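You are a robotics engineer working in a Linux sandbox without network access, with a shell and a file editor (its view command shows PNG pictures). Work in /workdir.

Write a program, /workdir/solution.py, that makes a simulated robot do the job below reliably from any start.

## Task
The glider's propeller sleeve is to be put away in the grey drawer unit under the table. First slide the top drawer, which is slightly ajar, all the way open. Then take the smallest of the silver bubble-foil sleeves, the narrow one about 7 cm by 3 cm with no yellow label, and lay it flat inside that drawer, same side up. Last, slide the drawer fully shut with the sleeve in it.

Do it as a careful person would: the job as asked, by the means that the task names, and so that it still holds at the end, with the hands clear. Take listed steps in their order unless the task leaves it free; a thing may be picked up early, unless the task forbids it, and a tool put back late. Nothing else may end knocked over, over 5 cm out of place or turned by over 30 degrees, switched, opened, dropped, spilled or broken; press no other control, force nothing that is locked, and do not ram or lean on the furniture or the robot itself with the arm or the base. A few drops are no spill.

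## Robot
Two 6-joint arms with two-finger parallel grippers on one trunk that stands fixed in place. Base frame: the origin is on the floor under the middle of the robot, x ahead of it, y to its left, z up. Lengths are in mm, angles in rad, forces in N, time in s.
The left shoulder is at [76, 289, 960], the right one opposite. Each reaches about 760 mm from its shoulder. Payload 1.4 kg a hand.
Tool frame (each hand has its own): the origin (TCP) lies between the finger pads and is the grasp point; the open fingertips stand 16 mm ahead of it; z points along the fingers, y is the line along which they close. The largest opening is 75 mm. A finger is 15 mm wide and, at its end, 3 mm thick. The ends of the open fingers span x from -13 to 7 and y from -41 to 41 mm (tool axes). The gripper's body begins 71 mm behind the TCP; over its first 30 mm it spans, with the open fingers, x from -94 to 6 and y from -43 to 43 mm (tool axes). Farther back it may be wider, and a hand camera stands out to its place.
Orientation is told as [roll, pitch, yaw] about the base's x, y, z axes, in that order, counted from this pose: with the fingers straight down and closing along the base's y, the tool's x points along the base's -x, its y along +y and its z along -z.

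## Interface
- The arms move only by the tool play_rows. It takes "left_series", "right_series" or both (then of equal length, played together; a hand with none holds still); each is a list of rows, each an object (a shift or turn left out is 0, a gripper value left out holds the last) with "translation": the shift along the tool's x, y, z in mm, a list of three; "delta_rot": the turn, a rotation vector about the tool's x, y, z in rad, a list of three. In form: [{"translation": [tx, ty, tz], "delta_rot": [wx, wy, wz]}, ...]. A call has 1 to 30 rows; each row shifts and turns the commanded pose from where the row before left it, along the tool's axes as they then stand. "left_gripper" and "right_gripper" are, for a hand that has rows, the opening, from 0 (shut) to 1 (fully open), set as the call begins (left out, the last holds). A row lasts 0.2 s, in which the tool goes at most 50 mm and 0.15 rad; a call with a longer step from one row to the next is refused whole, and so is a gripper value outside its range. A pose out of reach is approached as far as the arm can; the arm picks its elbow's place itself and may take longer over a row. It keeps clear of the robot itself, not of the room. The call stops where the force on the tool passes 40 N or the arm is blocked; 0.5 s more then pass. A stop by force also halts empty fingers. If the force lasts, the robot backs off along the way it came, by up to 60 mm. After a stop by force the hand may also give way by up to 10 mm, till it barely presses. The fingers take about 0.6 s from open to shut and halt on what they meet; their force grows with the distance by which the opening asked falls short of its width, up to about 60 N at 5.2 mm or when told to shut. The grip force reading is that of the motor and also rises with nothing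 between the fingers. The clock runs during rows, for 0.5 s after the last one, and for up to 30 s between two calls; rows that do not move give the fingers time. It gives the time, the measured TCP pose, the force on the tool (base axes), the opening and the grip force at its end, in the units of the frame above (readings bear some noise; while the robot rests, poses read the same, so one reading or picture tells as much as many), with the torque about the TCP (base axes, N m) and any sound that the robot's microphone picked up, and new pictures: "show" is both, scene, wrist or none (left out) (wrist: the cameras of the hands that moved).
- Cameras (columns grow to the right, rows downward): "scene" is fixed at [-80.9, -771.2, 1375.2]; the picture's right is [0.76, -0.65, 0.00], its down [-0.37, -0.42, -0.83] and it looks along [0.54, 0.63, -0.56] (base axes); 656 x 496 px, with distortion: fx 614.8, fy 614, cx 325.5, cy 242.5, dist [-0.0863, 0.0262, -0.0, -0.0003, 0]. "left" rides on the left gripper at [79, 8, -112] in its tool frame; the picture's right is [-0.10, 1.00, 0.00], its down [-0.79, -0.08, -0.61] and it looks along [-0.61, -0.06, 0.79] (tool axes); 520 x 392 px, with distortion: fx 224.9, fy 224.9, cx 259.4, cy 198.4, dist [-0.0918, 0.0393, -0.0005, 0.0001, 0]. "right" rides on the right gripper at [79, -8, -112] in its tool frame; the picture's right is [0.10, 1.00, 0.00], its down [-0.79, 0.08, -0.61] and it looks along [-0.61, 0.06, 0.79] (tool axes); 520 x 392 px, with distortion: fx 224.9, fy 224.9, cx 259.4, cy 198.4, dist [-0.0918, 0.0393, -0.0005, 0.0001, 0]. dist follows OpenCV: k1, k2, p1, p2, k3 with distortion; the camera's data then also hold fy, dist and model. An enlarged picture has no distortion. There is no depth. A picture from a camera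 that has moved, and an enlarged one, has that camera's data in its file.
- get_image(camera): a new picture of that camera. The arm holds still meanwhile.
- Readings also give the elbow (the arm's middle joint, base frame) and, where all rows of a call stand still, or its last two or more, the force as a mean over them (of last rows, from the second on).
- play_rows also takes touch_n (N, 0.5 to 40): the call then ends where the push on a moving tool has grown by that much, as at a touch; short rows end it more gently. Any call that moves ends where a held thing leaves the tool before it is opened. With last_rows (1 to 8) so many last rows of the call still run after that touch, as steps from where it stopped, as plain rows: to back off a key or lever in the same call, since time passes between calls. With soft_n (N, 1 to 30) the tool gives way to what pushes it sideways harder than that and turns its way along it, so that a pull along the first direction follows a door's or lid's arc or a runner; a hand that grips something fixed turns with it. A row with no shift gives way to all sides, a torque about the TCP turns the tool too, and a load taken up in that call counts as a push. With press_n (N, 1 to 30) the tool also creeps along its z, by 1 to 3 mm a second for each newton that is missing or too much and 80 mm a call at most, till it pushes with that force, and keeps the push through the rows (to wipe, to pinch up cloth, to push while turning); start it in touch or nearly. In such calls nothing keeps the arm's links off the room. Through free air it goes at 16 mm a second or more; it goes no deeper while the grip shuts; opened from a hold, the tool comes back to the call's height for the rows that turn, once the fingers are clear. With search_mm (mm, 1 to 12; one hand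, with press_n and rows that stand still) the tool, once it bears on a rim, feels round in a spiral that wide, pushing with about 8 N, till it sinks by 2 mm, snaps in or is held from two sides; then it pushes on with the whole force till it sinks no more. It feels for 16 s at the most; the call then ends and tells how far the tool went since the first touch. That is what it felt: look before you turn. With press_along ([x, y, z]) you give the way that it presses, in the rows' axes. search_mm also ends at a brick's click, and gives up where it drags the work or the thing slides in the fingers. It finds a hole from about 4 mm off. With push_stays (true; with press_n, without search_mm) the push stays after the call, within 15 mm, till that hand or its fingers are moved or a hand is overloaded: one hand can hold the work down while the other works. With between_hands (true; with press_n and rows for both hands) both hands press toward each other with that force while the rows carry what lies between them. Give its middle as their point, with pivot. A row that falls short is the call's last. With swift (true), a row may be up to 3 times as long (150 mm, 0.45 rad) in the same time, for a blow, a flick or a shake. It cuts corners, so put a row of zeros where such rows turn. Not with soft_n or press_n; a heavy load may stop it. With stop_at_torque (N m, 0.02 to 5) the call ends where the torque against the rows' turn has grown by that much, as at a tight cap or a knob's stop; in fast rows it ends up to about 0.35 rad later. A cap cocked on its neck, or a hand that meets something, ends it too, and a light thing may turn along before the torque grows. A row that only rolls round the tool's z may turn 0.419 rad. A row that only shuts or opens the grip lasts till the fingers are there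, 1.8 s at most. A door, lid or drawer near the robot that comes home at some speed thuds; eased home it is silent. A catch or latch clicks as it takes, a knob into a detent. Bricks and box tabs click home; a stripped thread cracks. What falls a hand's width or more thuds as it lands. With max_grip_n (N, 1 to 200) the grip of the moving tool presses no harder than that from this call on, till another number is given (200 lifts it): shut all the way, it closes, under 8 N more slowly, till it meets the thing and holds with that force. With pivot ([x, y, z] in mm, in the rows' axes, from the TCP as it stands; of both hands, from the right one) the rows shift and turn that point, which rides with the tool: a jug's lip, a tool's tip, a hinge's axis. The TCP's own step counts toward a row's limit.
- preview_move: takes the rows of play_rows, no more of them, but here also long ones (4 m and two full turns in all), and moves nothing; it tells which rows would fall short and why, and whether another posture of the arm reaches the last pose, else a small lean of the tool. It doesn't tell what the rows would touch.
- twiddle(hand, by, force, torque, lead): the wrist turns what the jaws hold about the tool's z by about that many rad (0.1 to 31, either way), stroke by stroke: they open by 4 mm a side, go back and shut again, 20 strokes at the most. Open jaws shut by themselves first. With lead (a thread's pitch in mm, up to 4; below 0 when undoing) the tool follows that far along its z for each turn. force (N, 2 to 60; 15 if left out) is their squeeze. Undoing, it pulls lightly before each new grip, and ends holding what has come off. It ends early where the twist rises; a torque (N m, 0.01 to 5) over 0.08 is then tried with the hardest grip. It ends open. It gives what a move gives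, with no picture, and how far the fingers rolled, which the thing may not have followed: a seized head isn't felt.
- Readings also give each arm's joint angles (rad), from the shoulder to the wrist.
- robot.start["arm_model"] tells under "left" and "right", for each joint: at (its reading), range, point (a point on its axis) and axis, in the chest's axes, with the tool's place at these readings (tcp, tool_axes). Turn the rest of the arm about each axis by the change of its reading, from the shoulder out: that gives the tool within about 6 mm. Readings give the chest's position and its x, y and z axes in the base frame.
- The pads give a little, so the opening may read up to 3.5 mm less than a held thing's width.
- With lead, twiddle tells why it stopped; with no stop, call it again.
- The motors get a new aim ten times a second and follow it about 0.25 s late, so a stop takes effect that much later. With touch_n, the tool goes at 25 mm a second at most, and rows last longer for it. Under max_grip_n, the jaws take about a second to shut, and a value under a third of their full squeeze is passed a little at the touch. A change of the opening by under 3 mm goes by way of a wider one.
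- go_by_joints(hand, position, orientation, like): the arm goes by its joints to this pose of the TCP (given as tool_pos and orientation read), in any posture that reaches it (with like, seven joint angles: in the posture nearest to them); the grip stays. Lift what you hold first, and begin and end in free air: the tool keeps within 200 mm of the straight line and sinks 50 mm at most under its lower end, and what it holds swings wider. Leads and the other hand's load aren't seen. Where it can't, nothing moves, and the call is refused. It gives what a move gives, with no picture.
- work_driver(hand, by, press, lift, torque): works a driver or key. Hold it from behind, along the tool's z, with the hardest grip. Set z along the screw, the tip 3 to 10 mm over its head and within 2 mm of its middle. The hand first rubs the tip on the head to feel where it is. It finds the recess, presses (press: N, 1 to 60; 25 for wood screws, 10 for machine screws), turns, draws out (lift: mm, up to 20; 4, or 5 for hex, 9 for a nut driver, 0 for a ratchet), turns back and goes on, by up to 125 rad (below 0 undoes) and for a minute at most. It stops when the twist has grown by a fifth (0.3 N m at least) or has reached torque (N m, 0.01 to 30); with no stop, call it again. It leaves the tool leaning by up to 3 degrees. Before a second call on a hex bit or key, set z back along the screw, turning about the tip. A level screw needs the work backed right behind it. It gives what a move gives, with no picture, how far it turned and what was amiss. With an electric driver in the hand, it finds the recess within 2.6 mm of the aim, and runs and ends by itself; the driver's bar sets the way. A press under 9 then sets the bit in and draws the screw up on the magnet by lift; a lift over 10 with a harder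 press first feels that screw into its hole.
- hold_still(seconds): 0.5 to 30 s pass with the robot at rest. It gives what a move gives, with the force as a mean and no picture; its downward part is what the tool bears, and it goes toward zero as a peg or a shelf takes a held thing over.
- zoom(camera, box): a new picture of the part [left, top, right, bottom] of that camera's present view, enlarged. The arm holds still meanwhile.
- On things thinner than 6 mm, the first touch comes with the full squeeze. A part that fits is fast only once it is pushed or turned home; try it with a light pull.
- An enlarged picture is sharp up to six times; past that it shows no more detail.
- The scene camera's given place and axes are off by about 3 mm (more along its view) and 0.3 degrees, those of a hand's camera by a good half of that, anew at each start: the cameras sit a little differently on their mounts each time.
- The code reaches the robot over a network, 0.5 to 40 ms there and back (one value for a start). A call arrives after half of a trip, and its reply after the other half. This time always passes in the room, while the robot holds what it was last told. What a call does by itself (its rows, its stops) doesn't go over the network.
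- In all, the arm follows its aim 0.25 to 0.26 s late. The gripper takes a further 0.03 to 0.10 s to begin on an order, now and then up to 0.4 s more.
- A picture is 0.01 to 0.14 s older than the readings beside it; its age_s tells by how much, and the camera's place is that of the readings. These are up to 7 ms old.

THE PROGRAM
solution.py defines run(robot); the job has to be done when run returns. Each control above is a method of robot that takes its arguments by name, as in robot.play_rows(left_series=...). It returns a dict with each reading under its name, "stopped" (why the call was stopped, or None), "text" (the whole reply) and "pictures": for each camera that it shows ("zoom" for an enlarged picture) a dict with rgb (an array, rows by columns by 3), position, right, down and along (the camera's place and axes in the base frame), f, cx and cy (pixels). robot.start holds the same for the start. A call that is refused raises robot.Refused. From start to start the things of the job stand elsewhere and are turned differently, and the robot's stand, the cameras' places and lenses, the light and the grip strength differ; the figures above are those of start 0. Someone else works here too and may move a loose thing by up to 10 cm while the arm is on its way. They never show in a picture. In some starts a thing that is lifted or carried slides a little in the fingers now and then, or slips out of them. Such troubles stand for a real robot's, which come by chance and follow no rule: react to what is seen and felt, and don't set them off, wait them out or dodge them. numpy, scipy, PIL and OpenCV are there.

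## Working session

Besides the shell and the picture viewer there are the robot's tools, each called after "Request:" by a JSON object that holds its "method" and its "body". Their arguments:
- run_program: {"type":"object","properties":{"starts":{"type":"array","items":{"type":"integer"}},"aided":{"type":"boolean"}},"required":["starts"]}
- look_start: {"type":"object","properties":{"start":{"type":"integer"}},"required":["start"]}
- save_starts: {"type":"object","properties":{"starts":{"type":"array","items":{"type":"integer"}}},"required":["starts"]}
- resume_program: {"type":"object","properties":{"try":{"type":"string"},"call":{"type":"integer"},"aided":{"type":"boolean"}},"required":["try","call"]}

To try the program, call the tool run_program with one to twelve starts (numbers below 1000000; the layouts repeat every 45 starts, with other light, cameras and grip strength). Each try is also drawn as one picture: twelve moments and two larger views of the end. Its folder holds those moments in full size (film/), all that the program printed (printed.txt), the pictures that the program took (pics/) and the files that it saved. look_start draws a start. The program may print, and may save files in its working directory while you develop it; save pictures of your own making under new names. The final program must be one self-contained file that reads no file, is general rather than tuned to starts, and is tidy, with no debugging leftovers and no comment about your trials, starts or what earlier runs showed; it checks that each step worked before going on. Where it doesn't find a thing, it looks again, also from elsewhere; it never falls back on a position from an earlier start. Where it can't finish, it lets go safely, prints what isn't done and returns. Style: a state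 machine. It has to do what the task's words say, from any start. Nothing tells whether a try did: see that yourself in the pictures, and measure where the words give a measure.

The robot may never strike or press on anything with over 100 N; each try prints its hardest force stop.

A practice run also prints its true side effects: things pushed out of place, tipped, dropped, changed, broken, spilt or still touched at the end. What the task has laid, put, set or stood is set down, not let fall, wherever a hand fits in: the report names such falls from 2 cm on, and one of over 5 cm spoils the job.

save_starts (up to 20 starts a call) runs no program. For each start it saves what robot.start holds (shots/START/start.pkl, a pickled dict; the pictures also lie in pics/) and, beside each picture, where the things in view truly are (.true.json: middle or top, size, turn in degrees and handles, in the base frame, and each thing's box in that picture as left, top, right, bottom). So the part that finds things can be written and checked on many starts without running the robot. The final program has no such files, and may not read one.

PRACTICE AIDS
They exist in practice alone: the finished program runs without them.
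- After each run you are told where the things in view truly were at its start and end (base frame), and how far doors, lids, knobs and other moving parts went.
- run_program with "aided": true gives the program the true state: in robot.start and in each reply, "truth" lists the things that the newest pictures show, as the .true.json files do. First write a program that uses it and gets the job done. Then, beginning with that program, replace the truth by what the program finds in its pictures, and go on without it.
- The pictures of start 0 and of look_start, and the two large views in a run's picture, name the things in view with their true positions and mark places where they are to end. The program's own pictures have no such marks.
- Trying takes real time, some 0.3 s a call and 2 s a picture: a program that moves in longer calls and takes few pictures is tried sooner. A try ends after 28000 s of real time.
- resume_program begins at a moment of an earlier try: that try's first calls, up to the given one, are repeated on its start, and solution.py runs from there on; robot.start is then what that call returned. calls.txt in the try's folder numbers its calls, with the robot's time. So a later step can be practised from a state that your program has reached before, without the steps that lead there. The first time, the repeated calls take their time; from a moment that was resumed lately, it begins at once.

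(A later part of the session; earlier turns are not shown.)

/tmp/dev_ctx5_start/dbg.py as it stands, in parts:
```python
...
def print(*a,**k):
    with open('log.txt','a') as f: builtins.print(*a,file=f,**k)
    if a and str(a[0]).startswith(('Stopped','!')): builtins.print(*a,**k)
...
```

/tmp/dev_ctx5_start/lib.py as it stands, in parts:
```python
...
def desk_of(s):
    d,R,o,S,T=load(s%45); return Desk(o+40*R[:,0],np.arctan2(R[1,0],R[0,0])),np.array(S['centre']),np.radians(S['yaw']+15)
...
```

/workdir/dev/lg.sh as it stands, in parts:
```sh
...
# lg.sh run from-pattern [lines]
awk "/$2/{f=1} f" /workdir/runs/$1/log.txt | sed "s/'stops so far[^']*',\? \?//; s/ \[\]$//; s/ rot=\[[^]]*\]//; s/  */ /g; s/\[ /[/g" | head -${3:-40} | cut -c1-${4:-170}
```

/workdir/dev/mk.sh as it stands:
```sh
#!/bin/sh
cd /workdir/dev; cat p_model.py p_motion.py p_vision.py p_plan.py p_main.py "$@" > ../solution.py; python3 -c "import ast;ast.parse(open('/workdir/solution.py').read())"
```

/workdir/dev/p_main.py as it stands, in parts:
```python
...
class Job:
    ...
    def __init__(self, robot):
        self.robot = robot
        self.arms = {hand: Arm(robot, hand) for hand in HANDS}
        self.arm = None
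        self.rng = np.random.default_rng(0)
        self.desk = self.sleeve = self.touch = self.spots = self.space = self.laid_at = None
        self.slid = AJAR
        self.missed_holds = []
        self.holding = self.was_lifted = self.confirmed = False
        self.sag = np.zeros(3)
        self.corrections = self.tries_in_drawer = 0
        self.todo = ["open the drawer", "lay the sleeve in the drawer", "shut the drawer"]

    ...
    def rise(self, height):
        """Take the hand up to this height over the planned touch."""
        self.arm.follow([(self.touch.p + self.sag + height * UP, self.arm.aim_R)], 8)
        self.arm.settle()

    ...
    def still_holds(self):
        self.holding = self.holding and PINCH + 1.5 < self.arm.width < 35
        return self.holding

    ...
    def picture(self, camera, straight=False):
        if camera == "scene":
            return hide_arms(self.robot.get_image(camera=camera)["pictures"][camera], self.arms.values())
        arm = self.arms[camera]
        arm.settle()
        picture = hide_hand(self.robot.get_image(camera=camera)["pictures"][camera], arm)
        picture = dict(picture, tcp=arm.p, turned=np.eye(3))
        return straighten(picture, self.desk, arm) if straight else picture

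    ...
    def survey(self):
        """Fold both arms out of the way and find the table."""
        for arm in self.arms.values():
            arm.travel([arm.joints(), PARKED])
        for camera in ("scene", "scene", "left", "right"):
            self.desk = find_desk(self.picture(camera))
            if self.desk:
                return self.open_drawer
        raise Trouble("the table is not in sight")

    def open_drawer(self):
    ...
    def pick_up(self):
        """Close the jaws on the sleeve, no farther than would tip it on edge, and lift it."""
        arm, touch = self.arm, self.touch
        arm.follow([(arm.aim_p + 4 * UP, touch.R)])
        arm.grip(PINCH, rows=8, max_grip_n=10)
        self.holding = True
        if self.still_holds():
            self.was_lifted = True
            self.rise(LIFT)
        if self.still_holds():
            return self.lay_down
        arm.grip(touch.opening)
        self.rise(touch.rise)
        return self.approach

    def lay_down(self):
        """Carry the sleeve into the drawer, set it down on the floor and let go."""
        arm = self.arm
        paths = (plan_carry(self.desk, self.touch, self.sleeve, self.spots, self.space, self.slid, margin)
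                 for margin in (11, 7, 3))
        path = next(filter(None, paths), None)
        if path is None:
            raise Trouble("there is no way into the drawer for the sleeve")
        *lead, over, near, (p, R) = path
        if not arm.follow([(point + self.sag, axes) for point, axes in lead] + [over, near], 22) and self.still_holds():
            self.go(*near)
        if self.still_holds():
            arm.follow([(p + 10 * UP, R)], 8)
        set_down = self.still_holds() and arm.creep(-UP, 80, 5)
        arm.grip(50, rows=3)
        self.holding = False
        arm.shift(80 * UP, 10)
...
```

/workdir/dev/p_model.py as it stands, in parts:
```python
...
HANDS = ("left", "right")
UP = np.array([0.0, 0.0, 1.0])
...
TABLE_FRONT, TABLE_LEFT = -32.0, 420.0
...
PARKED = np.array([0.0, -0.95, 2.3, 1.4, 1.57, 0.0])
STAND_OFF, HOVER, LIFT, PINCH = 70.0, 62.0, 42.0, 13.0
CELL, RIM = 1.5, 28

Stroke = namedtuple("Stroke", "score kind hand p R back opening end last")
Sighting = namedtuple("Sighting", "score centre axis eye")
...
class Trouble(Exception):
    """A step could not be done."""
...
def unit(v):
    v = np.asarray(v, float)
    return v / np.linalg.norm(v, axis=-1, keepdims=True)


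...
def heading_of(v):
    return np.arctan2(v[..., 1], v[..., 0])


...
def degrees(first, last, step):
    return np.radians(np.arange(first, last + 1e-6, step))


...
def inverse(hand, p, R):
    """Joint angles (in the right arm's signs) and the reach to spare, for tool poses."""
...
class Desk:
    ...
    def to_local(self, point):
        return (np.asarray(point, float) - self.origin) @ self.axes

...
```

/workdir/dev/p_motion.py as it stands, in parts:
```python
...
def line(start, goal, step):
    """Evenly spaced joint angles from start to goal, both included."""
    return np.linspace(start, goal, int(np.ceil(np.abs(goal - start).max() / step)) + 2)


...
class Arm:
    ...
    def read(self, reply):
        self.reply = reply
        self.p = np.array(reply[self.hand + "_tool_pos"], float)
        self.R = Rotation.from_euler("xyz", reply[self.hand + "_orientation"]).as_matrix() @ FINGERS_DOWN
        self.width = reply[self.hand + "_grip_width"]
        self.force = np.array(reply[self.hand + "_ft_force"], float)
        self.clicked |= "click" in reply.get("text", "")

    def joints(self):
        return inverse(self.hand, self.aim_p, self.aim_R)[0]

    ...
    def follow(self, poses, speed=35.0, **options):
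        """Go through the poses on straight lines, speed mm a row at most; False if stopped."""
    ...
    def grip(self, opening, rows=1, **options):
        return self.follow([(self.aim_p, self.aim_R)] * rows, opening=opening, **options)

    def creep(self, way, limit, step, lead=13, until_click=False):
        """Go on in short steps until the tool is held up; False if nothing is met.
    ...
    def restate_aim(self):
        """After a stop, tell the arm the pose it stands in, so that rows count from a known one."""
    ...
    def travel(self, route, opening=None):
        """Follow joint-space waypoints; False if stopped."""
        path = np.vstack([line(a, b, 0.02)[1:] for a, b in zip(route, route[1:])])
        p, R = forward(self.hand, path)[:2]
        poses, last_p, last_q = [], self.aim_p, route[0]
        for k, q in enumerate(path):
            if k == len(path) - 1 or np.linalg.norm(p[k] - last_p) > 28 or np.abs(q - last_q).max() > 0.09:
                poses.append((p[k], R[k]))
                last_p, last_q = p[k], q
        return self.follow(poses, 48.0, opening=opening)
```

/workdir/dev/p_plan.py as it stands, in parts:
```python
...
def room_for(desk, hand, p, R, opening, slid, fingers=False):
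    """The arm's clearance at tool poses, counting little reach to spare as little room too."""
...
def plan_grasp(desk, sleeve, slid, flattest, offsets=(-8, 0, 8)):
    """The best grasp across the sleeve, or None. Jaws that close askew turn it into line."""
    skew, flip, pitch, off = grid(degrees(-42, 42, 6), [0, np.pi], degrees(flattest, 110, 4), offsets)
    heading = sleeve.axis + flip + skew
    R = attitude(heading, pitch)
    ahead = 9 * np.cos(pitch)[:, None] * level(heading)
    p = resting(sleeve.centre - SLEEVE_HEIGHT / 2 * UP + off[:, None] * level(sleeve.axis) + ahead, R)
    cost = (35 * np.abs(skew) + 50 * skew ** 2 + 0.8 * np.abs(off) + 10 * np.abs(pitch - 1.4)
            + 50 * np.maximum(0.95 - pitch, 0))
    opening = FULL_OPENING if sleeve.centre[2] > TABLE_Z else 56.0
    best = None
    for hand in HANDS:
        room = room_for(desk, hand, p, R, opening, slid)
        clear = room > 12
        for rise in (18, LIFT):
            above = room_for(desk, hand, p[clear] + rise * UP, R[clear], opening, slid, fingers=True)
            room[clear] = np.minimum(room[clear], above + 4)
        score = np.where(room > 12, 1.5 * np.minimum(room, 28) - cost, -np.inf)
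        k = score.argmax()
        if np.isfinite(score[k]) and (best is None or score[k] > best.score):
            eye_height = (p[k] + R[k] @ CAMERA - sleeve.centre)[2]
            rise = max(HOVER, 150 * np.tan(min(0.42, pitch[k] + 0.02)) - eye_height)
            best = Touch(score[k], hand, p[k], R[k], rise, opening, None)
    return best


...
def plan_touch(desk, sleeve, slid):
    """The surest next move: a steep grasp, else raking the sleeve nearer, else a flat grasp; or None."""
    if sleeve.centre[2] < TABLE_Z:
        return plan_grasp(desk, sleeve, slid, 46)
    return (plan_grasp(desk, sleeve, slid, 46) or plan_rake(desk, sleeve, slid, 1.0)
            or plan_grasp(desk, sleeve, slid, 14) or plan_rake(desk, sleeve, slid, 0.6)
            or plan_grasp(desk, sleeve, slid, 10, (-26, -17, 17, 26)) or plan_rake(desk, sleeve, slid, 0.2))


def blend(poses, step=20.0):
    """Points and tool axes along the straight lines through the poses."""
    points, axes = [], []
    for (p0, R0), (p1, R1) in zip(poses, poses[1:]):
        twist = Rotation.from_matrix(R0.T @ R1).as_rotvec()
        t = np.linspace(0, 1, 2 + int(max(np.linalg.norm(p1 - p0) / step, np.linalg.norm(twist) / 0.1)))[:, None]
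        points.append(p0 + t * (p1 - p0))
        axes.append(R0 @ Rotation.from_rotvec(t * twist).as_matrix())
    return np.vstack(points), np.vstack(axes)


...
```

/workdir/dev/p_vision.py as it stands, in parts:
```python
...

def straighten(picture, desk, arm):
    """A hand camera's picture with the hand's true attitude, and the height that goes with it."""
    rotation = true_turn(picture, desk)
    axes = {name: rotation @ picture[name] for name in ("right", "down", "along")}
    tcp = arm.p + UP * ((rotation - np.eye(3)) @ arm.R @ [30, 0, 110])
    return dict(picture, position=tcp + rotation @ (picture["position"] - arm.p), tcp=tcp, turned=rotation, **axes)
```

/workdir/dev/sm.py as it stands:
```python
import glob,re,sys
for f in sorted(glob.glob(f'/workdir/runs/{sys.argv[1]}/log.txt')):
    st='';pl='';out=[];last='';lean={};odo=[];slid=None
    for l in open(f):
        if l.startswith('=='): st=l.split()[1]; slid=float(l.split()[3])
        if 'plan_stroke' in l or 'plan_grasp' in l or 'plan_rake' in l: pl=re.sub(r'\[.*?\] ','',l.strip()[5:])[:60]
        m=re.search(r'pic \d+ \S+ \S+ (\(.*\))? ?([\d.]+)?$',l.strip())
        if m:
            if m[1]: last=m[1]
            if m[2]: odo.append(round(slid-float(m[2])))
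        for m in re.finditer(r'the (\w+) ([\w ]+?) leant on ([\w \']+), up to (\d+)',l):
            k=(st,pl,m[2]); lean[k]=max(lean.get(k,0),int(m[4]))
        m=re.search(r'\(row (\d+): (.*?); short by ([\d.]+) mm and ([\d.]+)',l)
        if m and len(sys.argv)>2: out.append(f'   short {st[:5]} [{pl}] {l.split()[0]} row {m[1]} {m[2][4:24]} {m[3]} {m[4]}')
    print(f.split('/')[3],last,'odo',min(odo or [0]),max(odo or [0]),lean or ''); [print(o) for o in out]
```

Request:
{"method": "run_program", "body": {"starts": [137,139,141,150,152,155,170,182,186,197,200,215], "aided": true}}

```text
start 137: the program ran to its end; ended at 209 s after 129 calls; force stops 0; side effects: none; picture: runs/029_start137/film.png
truly, at the start (base frame, mm): top table drawer unit drawer middle [887.0, -190.0, 588.0], slid to 40.0 (shut 0.0, open 445.0); padded propeller sleeve middle [769.0, 172.0, 804.0], turned -125.0 degrees
truly, at the end (base frame, mm): top table drawer unit drawer middle [927.0, -190.0, 588.0], slid to 0.0 (shut 0.0, open 445.0); padded propeller sleeve middle [969.0, -51.0, 583.0], turned 168.0 degrees; vice screw bar middle [180.0, 555.0, 896.0], turned to -0.0 degrees (shut 0.0, open 200.0); vice jaw middle [180.0, 630.0, 920.0], slid to -0.0 (shut 0.0, open 80.0)
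truly, parts that move: top table drawer unit drawer slides from 0 (shut) to 445 (open) mm: 40 at the start, 0 to 445 on the way, 0 at the end; vice jaw slides from 0 (shut) to 80 (open) mm: -0 at the start, -0 to -0 on the way, -0 at the end; vice screw bar turns from 0 (shut) to 200 (open) degrees: -0 at the start, -0 to -0 on the way, -0 at the end; second table drawer unit drawer slides from 0 (shut) to 445 (open) mm: 0 at the start, 0 to 0 on the way, 0 at the end; third table drawer unit drawer slides from 0 (shut) to 445 (open) mm: 0 at the start, 0 to 0 on the way, 0 at the end; calibrate button slides from 0 (shut) to 2 (open) mm: -0 at the start, -0 to -0 on the way, -0 at the end; throttle stick turns from -28 (shut) to 28 (open) degrees: -28 at the start, -28 to -28 on the way, -28 at the end; transmitter power switch slides from 0 (shut) to 12 (open) mm: 0 at the start, 0 to 0 on the way, 0 at the end
! surv open2 insp find appr2 touc rake appr touc rake appr touc pick lay_ chec shut2 <click> fini

start 139: the program ran to its end; ended at 286 s after 167 calls; force stops 3, the hardest at 40 N; side effects: none; picture: runs/029_start139/film.png
truly, at the start (base frame, mm): top table drawer unit drawer middle [634.0, -337.0, 588.0], slid to 40.0 (shut 0.0, open 445.0); padded propeller sleeve middle [744.0, 49.0, 804.0], turned -45.0 degrees
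truly, at the end (base frame, mm): top table drawer unit drawer middle [663.0, -366.0, 588.0], slid to 0.0 (shut 0.0, open 445.0); padded propeller sleeve middle [822.0, -330.0, 583.0], turned -6.0 degrees
truly, parts that move: top table drawer unit drawer slides from 0 (shut) to 445 (open) mm: 40 at the start, 0 to 445 on the way, 0 at the end; second table drawer unit drawer slides from 0 (shut) to 445 (open) mm: 0 at the start, 0 to 0 on the way, 0 at the end; third table drawer unit drawer slides from 0 (shut) to 445 (open) mm: 0 at the start, 0 to 0 on the way, 0 at the end; calibrate button slides from 0 (shut) to 2 (open) mm: -0 at the start, -0 to -0 on the way, -0 at the end; throttle stick turns from -28 (shut) to 28 (open) degrees: -28 at the start, -28 to -28 on the way, -28 at the end; transmitter power switch slides from 0 (shut) to 12 (open) mm: 0 at the start, 0 to 0 on the way, 0 at the end; aileron stick turns from -28 (shut) to 28 (open) degrees: -0 at the start, -0 to -0 on the way, -0 at the end; rate switch turns from -18 (shut) to 18 (open) degrees: -18 at the start, -18 to -18 on the way, -18 at the end
! surv open2 insp find appr4 touc rake find appr touc rake appr touc [STOP the force on the] appr2 touc pick [STOP the force on the] lay_ chec shut2 <click> fini

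start 141: the program ran to its end; ended at 177 s after 98 calls; force stops 0; side effects: none; picture: runs/029_start141/film.png
truly, at the start (base frame, mm): top table drawer unit drawer middle [634.0, -408.0, 588.0], slid to 40.0 (shut 0.0, open 445.0); padded propeller sleeve middle [763.0, -16.0, 804.0], turned 153.0 degrees
truly, at the end (base frame, mm): top table drawer unit drawer middle [663.0, -436.0, 588.0], slid to 0.0 (shut 0.0, open 445.0); padded propeller sleeve middle [819.0, -359.0, 583.0], turned 178.0 degrees
truly, parts that move: top table drawer unit drawer slides from 0 (shut) to 445 (open) mm: 40 at the start, 0 to 445 on the way, 0 at the end; second table drawer unit drawer slides from 0 (shut) to 445 (open) mm: 0 at the start, 0 to 0 on the way, 0 at the end; calibrate button slides from 0 (shut) to 2 (open) mm: -0 at the start, -0 to -0 on the way, -0 at the end; third table drawer unit drawer slides from 0 (shut) to 445 (open) mm: 0 at the start, 0 to 0 on the way, 0 at the end; throttle stick turns from -28 (shut) to 28 (open) degrees: -28 at the start, -28 to -28 on the way, -28 at the end; transmitter power switch slides from 0 (shut) to 12 (open) mm: 0 at the start, 0 to 0 on the way, 0 at the end; aileron stick turns from -28 (shut) to 28 (open) degrees: -0 at the start, -0 to -0 on the way, -0 at the end; rate switch turns from -18 (shut) to 18 (open) degrees: -18 at the start, -18 to -18 on the way, -18 at the end
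! surv open2 insp find appr touc pick lay_ [STOP the held thing l] chec shut2 <click> fini

start 150: the program ran to its end; ended at 245 s after 158 calls; force stops 0; side effects: none; picture: runs/029_start150/film.png
truly, at the start (base frame, mm): top table drawer unit drawer middle [887.0, -190.0, 588.0], slid to 40.0 (shut 0.0, open 445.0); padded propeller sleeve middle [767.0, 171.0, 804.0], turned -50.0 degrees
truly, at the end (base frame, mm): top table drawer unit drawer middle [927.0, -190.0, 588.0], slid to 0.0 (shut 0.0, open 445.0); padded propeller sleeve middle [970.0, -36.0, 583.0], turned 2.0 degrees; vice screw bar middle [180.0, 555.0, 896.0], turned to -0.0 degrees (shut 0.0, open 200.0); vice jaw middle [180.0, 630.0, 920.0], slid to -0.0 (shut 0.0, open 80.0)
truly, parts that move: top table drawer unit drawer slides from 0 (shut) to 445 (open) mm: 40 at the start, 0 to 445 on the way, 0 at the end; vice jaw slides from 0 (shut) to 80 (open) mm: -0 at the start, -0 to -0 on the way, -0 at the end; vice screw bar turns from 0 (shut) to 200 (open) degrees: -0 at the start, -0 to -0 on the way, -0 at the end; second table drawer unit drawer slides from 0 (shut) to 445 (open) mm: 0 at the start, 0 to 0 on the way, 0 at the end; third table drawer unit drawer slides from 0 (shut) to 445 (open) mm: 0 at the start, 0 to 0 on the way, 0 at the end; calibrate button slides from 0 (shut) to 2 (open) mm: -0 at the start, -0 to -0 on the way, -0 at the end; throttle stick turns from -28 (shut) to 28 (open) degrees: -28 at the start, -28 to -28 on the way, -28 at the end; transmitter power switch slides from 0 (shut) to 12 (open) mm: 0 at the start, 0 to 0 on the way, 0 at the end
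! surv open2 insp find appr touc rake appr touc rake appr touc rake appr touc rake appr touc pick lay_ chec shut2 <click> fini

start 152: the program ran to its end; ended at 175 s after 94 calls; force stops 0; side effects: none; picture: runs/029_start152/film.png
truly, at the start (base frame, mm): top table drawer unit drawer middle [705.0, -267.0, 588.0], slid to 40.0 (shut 0.0, open 445.0); padded propeller sleeve middle [731.0, 3.0, 804.0], turned 46.0 degrees; hex driver middle [441.0, -837.0, 804.0], turned 119.0 degrees
truly, at the end (base frame, mm): top table drawer unit drawer middle [734.0, -295.0, 588.0], slid to 0.0 (shut 0.0, open 445.0); padded propeller sleeve middle [845.0, -256.0, 583.0], turned 58.0 degrees
truly, parts that move: top table drawer unit drawer slides from 0 (shut) to 445 (open) mm: 40 at the start, 0 to 445 on the way, 0 at the end; second table drawer unit drawer slides from 0 (shut) to 445 (open) mm: 0 at the start, 0 to 0 on the way, 0 at the end; third table drawer unit drawer slides from 0 (shut) to 445 (open) mm: 0 at the start, 0 to 0 on the way, 0 at the end; calibrate button slides from 0 (shut) to 2 (open) mm: -0 at the start, -0 to -0 on the way, -0 at the end; throttle stick turns from -28 (shut) to 28 (open) degrees: -28 at the start, -28 to -28 on the way, -28 at the end; aileron stick turns from -28 (shut) to 28 (open) degrees: -0 at the start, -0 to -0 on the way, -0 at the end; transmitter power switch slides from 0 (shut) to 12 (open) mm: 0 at the start, 0 to 0 on the way, 0 at the end; flap switch turns from -18 (shut) to 18 (open) degrees: -18 at the start, -18 to -18 on the way, -18 at the end
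! surv open insp find appr touc rake appr touc pick lay_ chec shut2 <click> fini

start 155: the program ran to its end; ended at 170 s after 97 calls; force stops 0; side effects: none; picture: runs/029_start155/film.png
truly, at the start (base frame, mm): top table drawer unit drawer middle [634.0, -337.0, 588.0], slid to 40.0 (shut 0.0, open 445.0); padded propeller sleeve middle [761.0, 18.0, 804.0], turned 12.0 degrees
truly, at the end (base frame, mm): top table drawer unit drawer middle [663.0, -366.0, 588.0], slid to 0.0 (shut 0.0, open 445.0); padded propeller sleeve middle [834.0, -327.0, 583.0], turned -37.0 degrees
truly, parts that move: top table drawer unit drawer slides from 0 (shut) to 445 (open) mm: 40 at the start, 0 to 445 on the way, 0 at the end; second table drawer unit drawer slides from 0 (shut) to 445 (open) mm: 0 at the start, 0 to 0 on the way, 0 at the end; third table drawer unit drawer slides from 0 (shut) to 445 (open) mm: 0 at the start, 0 to 0 on the way, 0 at the end; calibrate button slides from 0 (shut) to 2 (open) mm: -0 at the start, -0 to -0 on the way, -0 at the end; throttle stick turns from -28 (shut) to 28 (open) degrees: -28 at the start, -28 to -28 on the way, -28 at the end; transmitter power switch slides from 0 (shut) to 12 (open) mm: 0 at the start, 0 to 0 on the way, 0 at the end; aileron stick turns from -28 (shut) to 28 (open) degrees: -0 at the start, -0 to -0 on the way, -0 at the end; rate switch turns from -18 (shut) to 18 (open) degrees: -18 at the start, -18 to -18 on the way, -18 at the end
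! surv open2 insp find appr touc pick lay_ chec shut2 [short] <click> fini

start 170: the program ran to its end; ended at 220 s after 127 calls; force stops 1, the hardest at 40 N; side effects: none; picture: runs/029_start170/film.png
truly, at the start (base frame, mm): top table drawer unit drawer middle [634.0, -337.0, 588.0], slid to 40.0 (shut 0.0, open 445.0); padded propeller sleeve middle [735.0, -21.0, 804.0], turned 14.0 degrees
truly, at the end (base frame, mm): top table drawer unit drawer middle [663.0, -366.0, 588.0], slid to 0.0 (shut 0.0, open 445.0); padded propeller sleeve middle [821.0, -334.0, 583.0], turned 11.0 degrees
truly, parts that move: top table drawer unit drawer slides from 0 (shut) to 445 (open) mm: 40 at the start, 0 to 445 on the way, 0 at the end; second table drawer unit drawer slides from 0 (shut) to 445 (open) mm: 0 at the start, 0 to 0 on the way, 0 at the end; third table drawer unit drawer slides from 0 (shut) to 445 (open) mm: 0 at the start, 0 to 0 on the way, 0 at the end; calibrate button slides from 0 (shut) to 2 (open) mm: -0 at the start, -0 to -0 on the way, -0 at the end; throttle stick turns from -28 (shut) to 28 (open) degrees: -28 at the start, -28 to -28 on the way, -28 at the end; transmitter power switch slides from 0 (shut) to 12 (open) mm: 0 at the start, 0 to 0 on the way, 0 at the end; aileron stick turns from -28 (shut) to 28 (open) degrees: -0 at the start, -0 to -0 on the way, -0 at the end; rate switch turns from -18 (shut) to 18 (open) degrees: -18 at the start, -18 to -18 on the way, -18 at the end
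! surv open2 insp find appr touc [STOP the force on the] rake appr touc rake appr touc pick lay_ chec shut2 <click> fini

start 182: the program ran to its end; ended at 193 s after 122 calls; force stops 0; side effects: none; picture: runs/029_start182/film.png
truly, at the start (base frame, mm): top table drawer unit drawer middle [887.0, -190.0, 588.0], slid to 40.0 (shut 0.0, open 445.0); padded propeller sleeve middle [769.0, 172.0, 804.0], turned -125.0 degrees
truly, at the end (base frame, mm): top table drawer unit drawer middle [927.0, -190.0, 588.0], slid to 0.0 (shut 0.0, open 445.0); padded propeller sleeve middle [979.0, -39.0, 583.0], turned 153.0 degrees
truly, parts that move: top table drawer unit drawer slides from 0 (shut) to 445 (open) mm: 40 at the start, 0 to 445 on the way, 0 at the end; second table drawer unit drawer slides from 0 (shut) to 445 (open) mm: 0 at the start, 0 to 0 on the way, 0 at the end; third table drawer unit drawer slides from 0 (shut) to 445 (open) mm: 0 at the start, 0 to 0 on the way, 0 at the end; calibrate button slides from 0 (shut) to 2 (open) mm: -0 at the start, -0 to -0 on the way, -0 at the end; throttle stick turns from -28 (shut) to 28 (open) degrees: -28 at the start, -28 to -28 on the way, -28 at the end; transmitter power switch slides from 0 (shut) to 12 (open) mm: 0 at the start, 0 to 0 on the way, 0 at the end; rate switch turns from -18 (shut) to 18 (open) degrees: -18 at the start, -18 to -18 on the way, -18 at the end; aileron stick turns from -28 (shut) to 28 (open) degrees: -0 at the start, -0 to -0 on the way, -0 at the end
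! surv open2 insp find appr touc rake appr touc rake appr touc pick lay_ chec shut2 <click> fini

start 186: the program ran to its end; ended at 173 s after 95 calls; force stops 0; side effects: none; picture: runs/029_start186/film.png
truly, at the start (base frame, mm): top table drawer unit drawer middle [634.0, -408.0, 588.0], slid to 40.0 (shut 0.0, open 445.0); padded propeller sleeve middle [763.0, -16.0, 804.0], turned 153.0 degrees
truly, at the end (base frame, mm): top table drawer unit drawer middle [663.0, -436.0, 588.0], slid to 0.0 (shut 0.0, open 445.0); padded propeller sleeve middle [858.0, -353.0, 583.0], turned -170.0 degrees
truly, parts that move: top table drawer unit drawer slides from 0 (shut) to 445 (open) mm: 40 at the start, 0 to 445 on the way, 0 at the end; second table drawer unit drawer slides from 0 (shut) to 445 (open) mm: 0 at the start, 0 to 0 on the way, 0 at the end; calibrate button slides from 0 (shut) to 2 (open) mm: -0 at the start, -0 to -0 on the way, -0 at the end; third table drawer unit drawer slides from 0 (shut) to 445 (open) mm: 0 at the start, 0 to 0 on the way, 0 at the end; throttle stick turns from -28 (shut) to 28 (open) degrees: -28 at the start, -28 to -28 on the way, -28 at the end; transmitter power switch slides from 0 (shut) to 12 (open) mm: 0 at the start, 0 to 0 on the way, 0 at the end; aileron stick turns from -28 (shut) to 28 (open) degrees: -0 at the start, -0 to -0 on the way, -0 at the end; rate switch turns from -18 (shut) to 18 (open) degrees: -18 at the start, -18 to -18 on the way, -18 at the end
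! surv open2 insp find appr touc pick lay_ [STOP the held thing l] chec shut2 <click> fini

start 197: the program ran to its end; ended at 184 s after 105 calls; force stops 1, the hardest at 40 N; side effects: none; picture: runs/029_start197/film.png
truly, at the start (base frame, mm): top table drawer unit drawer middle [705.0, -267.0, 588.0], slid to 40.0 (shut 0.0, open 445.0); padded propeller sleeve middle [731.0, 3.0, 804.0], turned 45.0 degrees; hex driver middle [441.0, -837.0, 804.0], turned 119.0 degrees
truly, at the end (base frame, mm): top table drawer unit drawer middle [733.0, -295.0, 588.0], slid to 0.0 (shut 0.0, open 445.0); padded propeller sleeve middle [818.0, -232.0, 583.0], turned 41.0 degrees
truly, parts that move: top table drawer unit drawer slides from 0 (shut) to 445 (open) mm: 40 at the start, 0 to 445 on the way, 0 at the end; second table drawer unit drawer slides from 0 (shut) to 445 (open) mm: 0 at the start, 0 to 0 on the way, 0 at the end; calibrate button slides from 0 (shut) to 2 (open) mm: -0 at the start, -0 to -0 on the way, -0 at the end; third table drawer unit drawer slides from 0 (shut) to 445 (open) mm: 0 at the start, 0 to 0 on the way, 0 at the end; throttle stick turns from -28 (shut) to 28 (open) degrees: -28 at the start, -28 to -28 on the way, -28 at the end; aileron stick turns from -28 (shut) to 28 (open) degrees: -0 at the start, -0 to -0 on the way, -0 at the end; transmitter power switch slides from 0 (shut) to 12 (open) mm: 0 at the start, 0 to 0 on the way, 0 at the end; flap switch turns from -18 (shut) to 18 (open) degrees: -18 at the start, -18 to -18 on the way, -18 at the end
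! surv open2 [STOP the force on the] insp find appr touc rake appr touc pick lay_ chec shut2 <click> fini

start 200: the program ran to its end; ended at 171 s after 96 calls; force stops 0; side effects: none; picture: runs/029_start200/film.png
truly, at the start (base frame, mm): top table drawer unit drawer middle [634.0, -337.0, 588.0], slid to 40.0 (shut 0.0, open 445.0); padded propeller sleeve middle [761.0, 18.0, 804.0], turned 12.0 degrees
truly, at the end (base frame, mm): top table drawer unit drawer middle [663.0, -366.0, 588.0], slid to 0.0 (shut 0.0, open 445.0); padded propeller sleeve middle [846.0, -326.0, 583.0], turned -33.0 degrees
truly, parts that move: top table drawer unit drawer slides from 0 (shut) to 445 (open) mm: 40 at the start, 0 to 445 on the way, 0 at the end; second table drawer unit drawer slides from 0 (shut) to 445 (open) mm: 0 at the start, 0 to 0 on the way, 0 at the end; third table drawer unit drawer slides from 0 (shut) to 445 (open) mm: 0 at the start, 0 to 0 on the way, 0 at the end; calibrate button slides from 0 (shut) to 2 (open) mm: -0 at the start, -0 to -0 on the way, -0 at the end; throttle stick turns from -28 (shut) to 28 (open) degrees: -28 at the start, -28 to -28 on the way, -28 at the end; transmitter power switch slides from 0 (shut) to 12 (open) mm: 0 at the start, 0 to 0 on the way, 0 at the end; aileron stick turns from -28 (shut) to 28 (open) degrees: -0 at the start, -0 to -0 on the way, -0 at the end; rate switch turns from -18 (shut) to 18 (open) degrees: -18 at the start, -18 to -18 on the way, -18 at the end
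! surv open2 insp find appr touc pick lay_ chec shut2 [short] <click> fini

start 215: the program ran to its end; ended at 244 s after 143 calls; force stops 1, the hardest at 40 N; side effects: none; picture: runs/029_start215/film.png
truly, at the start (base frame, mm): top table drawer unit drawer middle [634.0, -337.0, 588.0], slid to 40.0 (shut 0.0, open 445.0); padded propeller sleeve middle [735.0, -21.0, 804.0], turned 14.0 degrees
truly, at the end (base frame, mm): top table drawer unit drawer middle [663.0, -366.0, 588.0], slid to 0.0 (shut 0.0, open 445.0); padded propeller sleeve middle [812.0, -300.0, 583.0], turned 58.0 degrees
truly, parts that move: top table drawer unit drawer slides from 0 (shut) to 445 (open) mm: 40 at the start, 0 to 445 on the way, 0 at the end; second table drawer unit drawer slides from 0 (shut) to 445 (open) mm: 0 at the start, 0 to 0 on the way, 0 at the end; third table drawer unit drawer slides from 0 (shut) to 445 (open) mm: 0 at the start, 0 to 0 on the way, 0 at the end; calibrate button slides from 0 (shut) to 2 (open) mm: -0 at the start, -0 to -0 on the way, -0 at the end; throttle stick turns from -28 (shut) to 28 (open) degrees: -28 at the start, -28 to -28 on the way, -28 at the end; transmitter power switch slides from 0 (shut) to 12 (open) mm: 0 at the start, 0 to 0 on the way, 0 at the end; aileron stick turns from -28 (shut) to 28 (open) degrees: -0 at the start, -0 to -0 on the way, -0 at the end; rate switch turns from -18 (shut) to 18 (open) degrees: -18 at the start, -18 to -18 on the way, -18 at the end
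! surv open2 insp find appr touc [STOP the force on the] rake appr touc rake appr touc rake appr touc pick lay_ chec shut2 <click> fini
```

```bash
cd /workdir/dev && python3 sm.py '029*'; for r in 141 186; do awk '/== pick_up/{f=1} /== shut/{f=0} f' /workdir/runs/029_start$r/log.txt | sed "s/'stops so far[^']*',\? \?//; s/ \[\]$//; s/ rot=\[[^]]*\]//; s/  */ /g; s/\[ /[/g" | cut -c1-170; done; for r in 139 170 215; do grep -B1 -A1 "force on" /workdir/runs/029_start$r/log.txt | grep -v '^!' | sed "s/'stops so far[^']*',\? \?//; s/ \[\]$//; s/ rot=\[[^]]*\]//; s/  */ /g; s/\[ /[/g" | cut -c1-120; done
```

```text
029_start137 ([520.0, -51.0, 583.0], 183.0, 0) odo 0 3 
029_start139 ([505.0, -13.0, 583.0], 9.0, 0) odo 0 15 
029_start141 ([501.0, -42.0, 583.0], 192.0, 0) odo 0 1 
029_start150 ([521.0, -36.0, 583.0], 17.0, 0) odo 0 2 
029_start152 ([528.0, 61.0, 583.0], 73.0, 0) odo 0 0 
029_start155 ([518.0, -11.0, 583.0], -22.0, 0) odo 0 2 
029_start170 ([504.0, -17.0, 583.0], 26.0, 0) odo 0 1 
029_start182 ([531.0, -39.0, 583.0], 168.0, 0) odo 0 3 
029_start186 ([540.0, -35.0, 583.0], -155.0, 0) odo 0 1 
029_start197 ([501.0, 85.0, 583.0], 56.0, 0) odo 0 4 
029_start200 ([529.0, -9.0, 583.0], -18.0, 0) odo 0 0 
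029_start215 ([494.0, 17.0, 583.0], 73.0, 0) odo 0 0 
== pick_up slid 445
 1r r t=90.9 p=[755.2 -20.3 806.1] err=[4.3 2.8 14.1] F=[0.2 0.4 1.5] w=74.8 gf=0.0 
 8r r t=96.6 p=[756.4 -22.3 805.3] err=[5.5 0.8 13.3] F=[-2.2 -1.2 0.5] w=21.4 gf=12.6 
 7r r t=99.0 p=[750.3 -24.9 829.3] err=[-0.6 -1.8 -17.7] F=[4.3 2.1 -3. ] w=21.4 gf=8.0 
== lay_down slid 445
 plan_carry 55 spots; [271.2 141.4 594.6] head 9 pitch 48 roll 0
 30r r t=107.2 p=[488.6 -81.1 811.5] err=[15.8 -35.4 171.9] F=[-3.7 -3.5 0.3] w=21.4 gf=8.3 
 12r r t=110.1 p=[472.8 -49.2 641.4] err=[-0. -3.5 1.8] F=[-4.4 -2.9 4.9] w=21.4 gf=8.9 
 5r r t=111.6 p=[473.8 -47.2 607.4] err=[1. -1.5 2.8] F=[-2.3 -1.8 5.3] w=21.4 gf=7.9 
 1r r t=112.7 p=[474.4 -47.9 601.6] err=[1.6 -2.2 2. ] F=[1.1 0.8 0.5] w=13.9 gf=0.1 ['stopped in row 1 (right hand): the held thing left the tool; the commanded pose is 
 3r r t=114.0 p=[473.3 -48. 600.9] err=[-1.1 -0.1 -0.7] F=[1.4 0.5 0. ] w=50.0 gf=0.1 
 8r r t=116.1 p=[473.9 -48.4 676.4] err=[-0.5 -0.5 -5.2] F=[3.8 2.1 -4.2] w=50.0 gf=0.2 
== check_sleeve slid 445
 pic 67 check_sleeve ['right'] ([501.0, -42.0, 583.0], 192.0, 0) 445.0
 match_sleeve 0.84 [496.2 -47.9 582. ] 15 elev 39
== pick_up slid 445
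 1r r t=87.1 p=[755.2 -21.9 805.9] err=[3. 1.5 10.7] F=[-2.4 -0.5 1.3] w=74.9 gf=0.0 
 8r r t=92.8 p=[756.2 -24.1 805.3] err=[4. -0.7 10.1] F=[-1.3 -0.7 1.2] w=22.4 gf=7.0 
 7r r t=94.7 p=[751.6 -24.7 834.5] err=[-0.7 -1.4 -10.6] F=[13.2 6.1 -3.5] w=22.4 gf=6.8 
== lay_down slid 445
 plan_carry 53 spots; [271.2 141.4 594.6] head 9 pitch 48 roll 0
 30r r t=102.9 p=[490.4 -85.3 809.1] err=[14.9 -35.5 169.5] F=[-1.7 -2.5 -0.2] w=22.4 gf=7.4 
 12r r t=105.8 p=[475.7 -52.9 641.8] err=[0.2 -3.1 2.2] F=[-4.6 -3.2 5.3] w=22.4 gf=7.8 
 5r r t=107.3 p=[476.1 -52.3 606.8] err=[0.6 -2.5 2.2] F=[-3. -1.8 4.1] w=22.4 gf=7.2 
 1r r t=108.1 p=[476.2 -52.5 601.6] err=[0.7 -2.7 2. ] F=[-2.1 -0.8 5.1] w=22.3 gf=6.5 
 1r r t=109.1 p=[476.7 -51.6 598.2] err=[1.2 -1.8 3.6] F=[2.4 0.1 -2.2] w=15.1 gf=0.1 ['stopped in row 1 (right hand): the held thing left the tool; the commanded pose is
 3r r t=110.6 p=[477. -52.2 597.8] err=[0.3 -0.6 -0.4] F=[1.1 0.1 -0.7] w=50.0 gf=0.1 
 8r r t=112.7 p=[476.9 -53.4 673.1] err=[0.2 -1.8 -5.1] F=[2.3 1.1 -3.4] w=50.0 gf=0.1 
== check_sleeve slid 445
 pic 65 check_sleeve ['right'] ([540.0, -35.0, 583.0], -155.0, 0) 445.0
 match_sleeve 0.53 [540.2 -33.7 582. ] 23 elev 31
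 match_sleeve 0.88 [700.8 -92.2 804.5] 7 elev 23
 8r r t=187.6 p=[670.2 -119.7 857.8] err=[1.6 -8.9 -17.9] F=[7.5 2.5 -2.3] w=74.4 gf=0.1 ['stopped in row 8 (right hand)
== approach slid 445
--
 8r r t=214.9 p=[679. -107.2 834.9] err=[4.2 2.1 9.5] F=[9. 4.4 2.5] w=23.6 gf=12.7
 5r r t=216.8 p=[656.7 -114.8 834. ] err=[-14.3 -4.3 -30.5] F=[12.1 3.7 0.1] w=23.6 gf=12.9 ['stopped in row 5 (right ha
== lay_down slid 445
--
 28r r t=286.3 p=[147.6 -301.6 987.6] err=[5.7 -1.5 0.6] F=[0. 1.1 0.3] w=0.0 gf=0.4
 10r r t=86.5 p=[731.7 14.2 812.1] err=[3.8 0.3 7.2] F=[-1.5 -0.2 2.6] w=0.0 gf=0.1 
 1r r t=87.3 p=[733.3 13.9 812.5] err=[5.4 0. 12.6] F=[-1.3 -0.1 0.1] w=0.0 gf=0.0 ['stopped in row 1 (right hand): the 
== rake slid 445
--
 27r r t=219.9 p=[145.5 -300.5 991. ] err=[3.6 -0.4 4. ] F=[2.3 -2. -0.3] w=0.0 gf=25.3
 1r r t=88.7 p=[732.1 10.3 809.1] err=[4.1 -1.7 11.6] F=[-5.6 -3. 3.4] w=0.0 gf=28.0 
 1r r t=89.6 p=[734.2 10.2 810.5] err=[6.2 -1.8 18. ] F=[0.5 1. 1. ] w=0.0 gf=0.0 ['stopped in row 1 (right hand): the f
== rake slid 445
--
 27r r t=243.7 p=[149.2 -300.8 988.9] err=[7.3 -0.7 1.9] F=[0.6 0.2 3.2] w=0.0 gf=33.7
```

```bash
cd /workdir/dev && cp -r /workdir/dev /tmp/dev_ctx5_b && python3 - <<'E'
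def sub(f,a,b,n=1):
    s=open(f).read(); assert s.count(a)>=1,(f,a); open(f,'w').write(s.replace(a,b,n))
sub('p_plan.py','''def blend(poses''','''def plan_transfer(desk, grasp, sleeve, slid):
    """The shift along the table's edge that brings a sleeve in flat fingers within reach of steep ones; or None."""
    x, y, _ = desk.to_local(sleeve.centre)
    best_score, best = -np.inf, None
    for inside, aside in itertools.product((40, 55, 70), range(-200, 101, 50)):
        shift = desk.axes @ [TABLE_FRONT + inside - x, min(aside, TABLE_LEFT - 50 - y), 0]
        way = grasp.p + np.array([shift / 2 + LIFT * UP, shift + LIFT * UP, shift])
        if room_for(desk, grasp.hand, way, grasp.R, grasp.opening, slid).min() > 12:
            moved = sleeve._replace(centre=sleeve.centre + shift, axis=heading_of(grasp.R[:, 2]))
            steep = plan_grasp(desk, moved, slid, STEEP)
            if steep and steep.score + 0.2 * inside > best_score:
                best_score, best = steep.score + 0.2 * inside, shift
    return best


def blend(poses''')
sub('p_plan.py','return plan_grasp(desk, sleeve, slid, 46)\n','return plan_grasp(desk, sleeve, slid, STEEP)\n')
sub('p_plan.py','(plan_grasp(desk, sleeve, slid, 46) or','(plan_grasp(desk, sleeve, slid, STEEP) or')
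sub('p_plan.py','''    """The best grasp across the sleeve, or None. Jaws that close askew turn it into line."""''','''    """The best grasp across the sleeve, the fingers at least flattest degrees below level; or None.

    Jaws that close askew turn the sleeve into line.
    """''')
sub('p_model.py','''STAND_OFF, HOVER, LIFT, PINCH = 70.0, 62.0, 42.0, 13.0
CELL, RIM = 1.5, 28
''','''LOOKOUT = np.array([0.0, 0.1, 1.35, 1.34, 1.57, 0.0])

# How the job is done.
STAND_OFF = 70.0  # from where a hand takes hold of the drawer
HOVER, LIFT = 62.0, 42.0  # heights over the table for aiming and for carrying
PINCH = 13.0  # the opening asked for on the sleeve
STEEP = 46  # degrees below level from which the hand's camera clears what the fingertips stand on
CELL, RIM = 1.5, 28  # the cell size of the maps made from pictures, and their rim in cells
''')
sub('p_main.py','''        if self.still_holds():
            return self.lay_down
        arm.grip(touch.opening)
        self.rise(touch.rise)
        return self.approach
''','''        if self.still_holds():
            is_flat = -touch.R[2, 2] < np.sin(np.radians(STEEP - 12))
            return self.transfer if is_flat and self.transfers < 2 else self.lay_down
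        arm.grip(touch.opening)
        self.rise(touch.rise)
        return self.approach

    def transfer(self):
        """Flat fingers don't fit into the drawer: set the sleeve down where steep ones can take it."""
        arm, touch = self.arm, self.touch
        shift = plan_transfer(self.desk, touch, self.sleeve, self.slid)
        if shift is None:
            return self.lay_down
        self.transfers += 1
        self.touch = touch._replace(p=touch.p + shift)
        if arm.follow([(self.touch.p + self.sag + rise * UP, touch.R) for rise in (LIFT, 8)], 10):
            arm.creep(-UP, 80, 5)
        elif self.still_holds():
            self.touch = touch._replace(p=arm.p + (touch.p - arm.p) * UP)
            arm.creep(-UP, 120, 5)
        arm.grip(touch.opening, rows=3)
        self.holding = False
        self.rise(touch.rise)
        return self.find_sleeve
''')
sub('p_main.py','self.corrections = self.tries_in_drawer = 0','self.corrections = self.transfers = self.tries_in_drawer = 0')
sub('p_main.py','''        for arm in self.arms.values():
            arm.travel([arm.joints(), PARKED])
        for camera in ("scene", "scene", "left", "right"):
            self.desk = find_desk(self.picture(camera))
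            if self.desk:
                return self.open_drawer
        raise Trouble("the table is not in sight")
''','''        for hand in HANDS + HANDS:
            self.arms[hand].swing_to(PARKED)
        self.desk = find_desk(self.picture("scene")) or find_desk(self.picture("scene"))
        return self.open_drawer if self.desk else self.look_around

    def look_around(self):
        """Look for the table with the hands' cameras."""
        for hand, heading in itertools.product(HANDS, (0.0, -0.5, 0.5)):
            arm = self.arms[hand]
            arm.swing_to(LOOKOUT + heading * np.eye(6)[0])
            picture = self.picture(hand)
            arm.swing_to(PARKED)
            rough = find_desk(picture)
            self.desk = rough and find_desk(straighten(picture, rough))
            if self.desk:
                return self.open_drawer
        raise Trouble("the table is not in sight")
''')
sub('p_motion.py','''        return self.follow(poses, 48.0, opening=opening)
''','''        return self.follow(poses, 48.0, opening=opening)

    def swing_to(self, goal):
        """Go straight to these joint angles, unless already there: for moves high above the furniture."""
        if np.abs(self.joints() - goal).max() > 0.1:
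            self.restate_aim()
            self.travel([self.joints(), goal])
''')
sub('p_vision.py','def straighten(picture, desk, arm):','def straighten(picture, desk):')
sub('p_vision.py','''    tcp = arm.p + UP * ((rotation - np.eye(3)) @ arm.R @ [30, 0, 110])
    return dict(picture, position=tcp + rotation @ (picture["position"] - arm.p), tcp=tcp, turned=rotation, **axes)''','''    tcp = picture["tcp"] + UP * ((rotation - np.eye(3)) @ picture["tool_axes"] @ [30, 0, 110])
    position = tcp + rotation @ (picture["position"] - picture["tcp"])
    return dict(picture, position=position, tcp=tcp, turned=rotation, **axes)''')
sub('p_main.py','''dict(picture, tcp=arm.p, turned=np.eye(3))
        return straighten(picture, self.desk, arm) if''','''dict(picture, tcp=arm.p, tool_axes=arm.R, turned=np.eye(3))
        return straighten(picture, self.desk) if''')
E
cat > t_tr.py <<'E'
from lib import *
import time
for s in (2,6,20):
    desk,c,ax=desk_of(s); sl=Sighting(1,c,ax,None)
    for n in range(5):
        g=plan_touch(desk,sl,445)
        if g.pull is None: break
        sl=sl._replace(centre=sl.centre+g.pull-8*unit(g.pull))
    t=time.time(); sh=plan_transfer(desk,g,sl,445); print(s,desk.to_local(sl.centre).round(),g.hand,np.degrees(np.arcsin(-g.R[2,2])).round(),None if sh is None else (sh@desk.axes).round(),time.time()-t)
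    if sh is not None:
        g2=plan_touch(desk,sl._replace(centre=sl.centre+sh,axis=heading_of(g.R[:,2])),445); print('  ',g2.hand,np.degrees(np.arcsin(-g2.R[2,2])).round(),inverse(g2.hand,g2.p,g2.R)[1])
E
python3 t_tr.py
cat > noscene.py <<'E'

# practice only: the scene camera finds no table
_fd=find_desk
def find_desk(p): return _fd(p) if 'tcp' in p else None
E
./mk.sh dbg.py aid.py noscene.py
```

```text
2 [ 18. 370. 804.] left 22.0 [-10.   0.   0.] 0.04802227020263672
   left 46.0 12.15611929305095
6 [  9. 368. 804.] right 14.0 [  29. -200.    0.] 0.28996753692626953
   right 58.0 27.02066281266889
20 [ 34. 341. 804.] left 14.0 [   4. -200.    0.] 0.27704930305480957
   right 58.0 23.510766672139823
```

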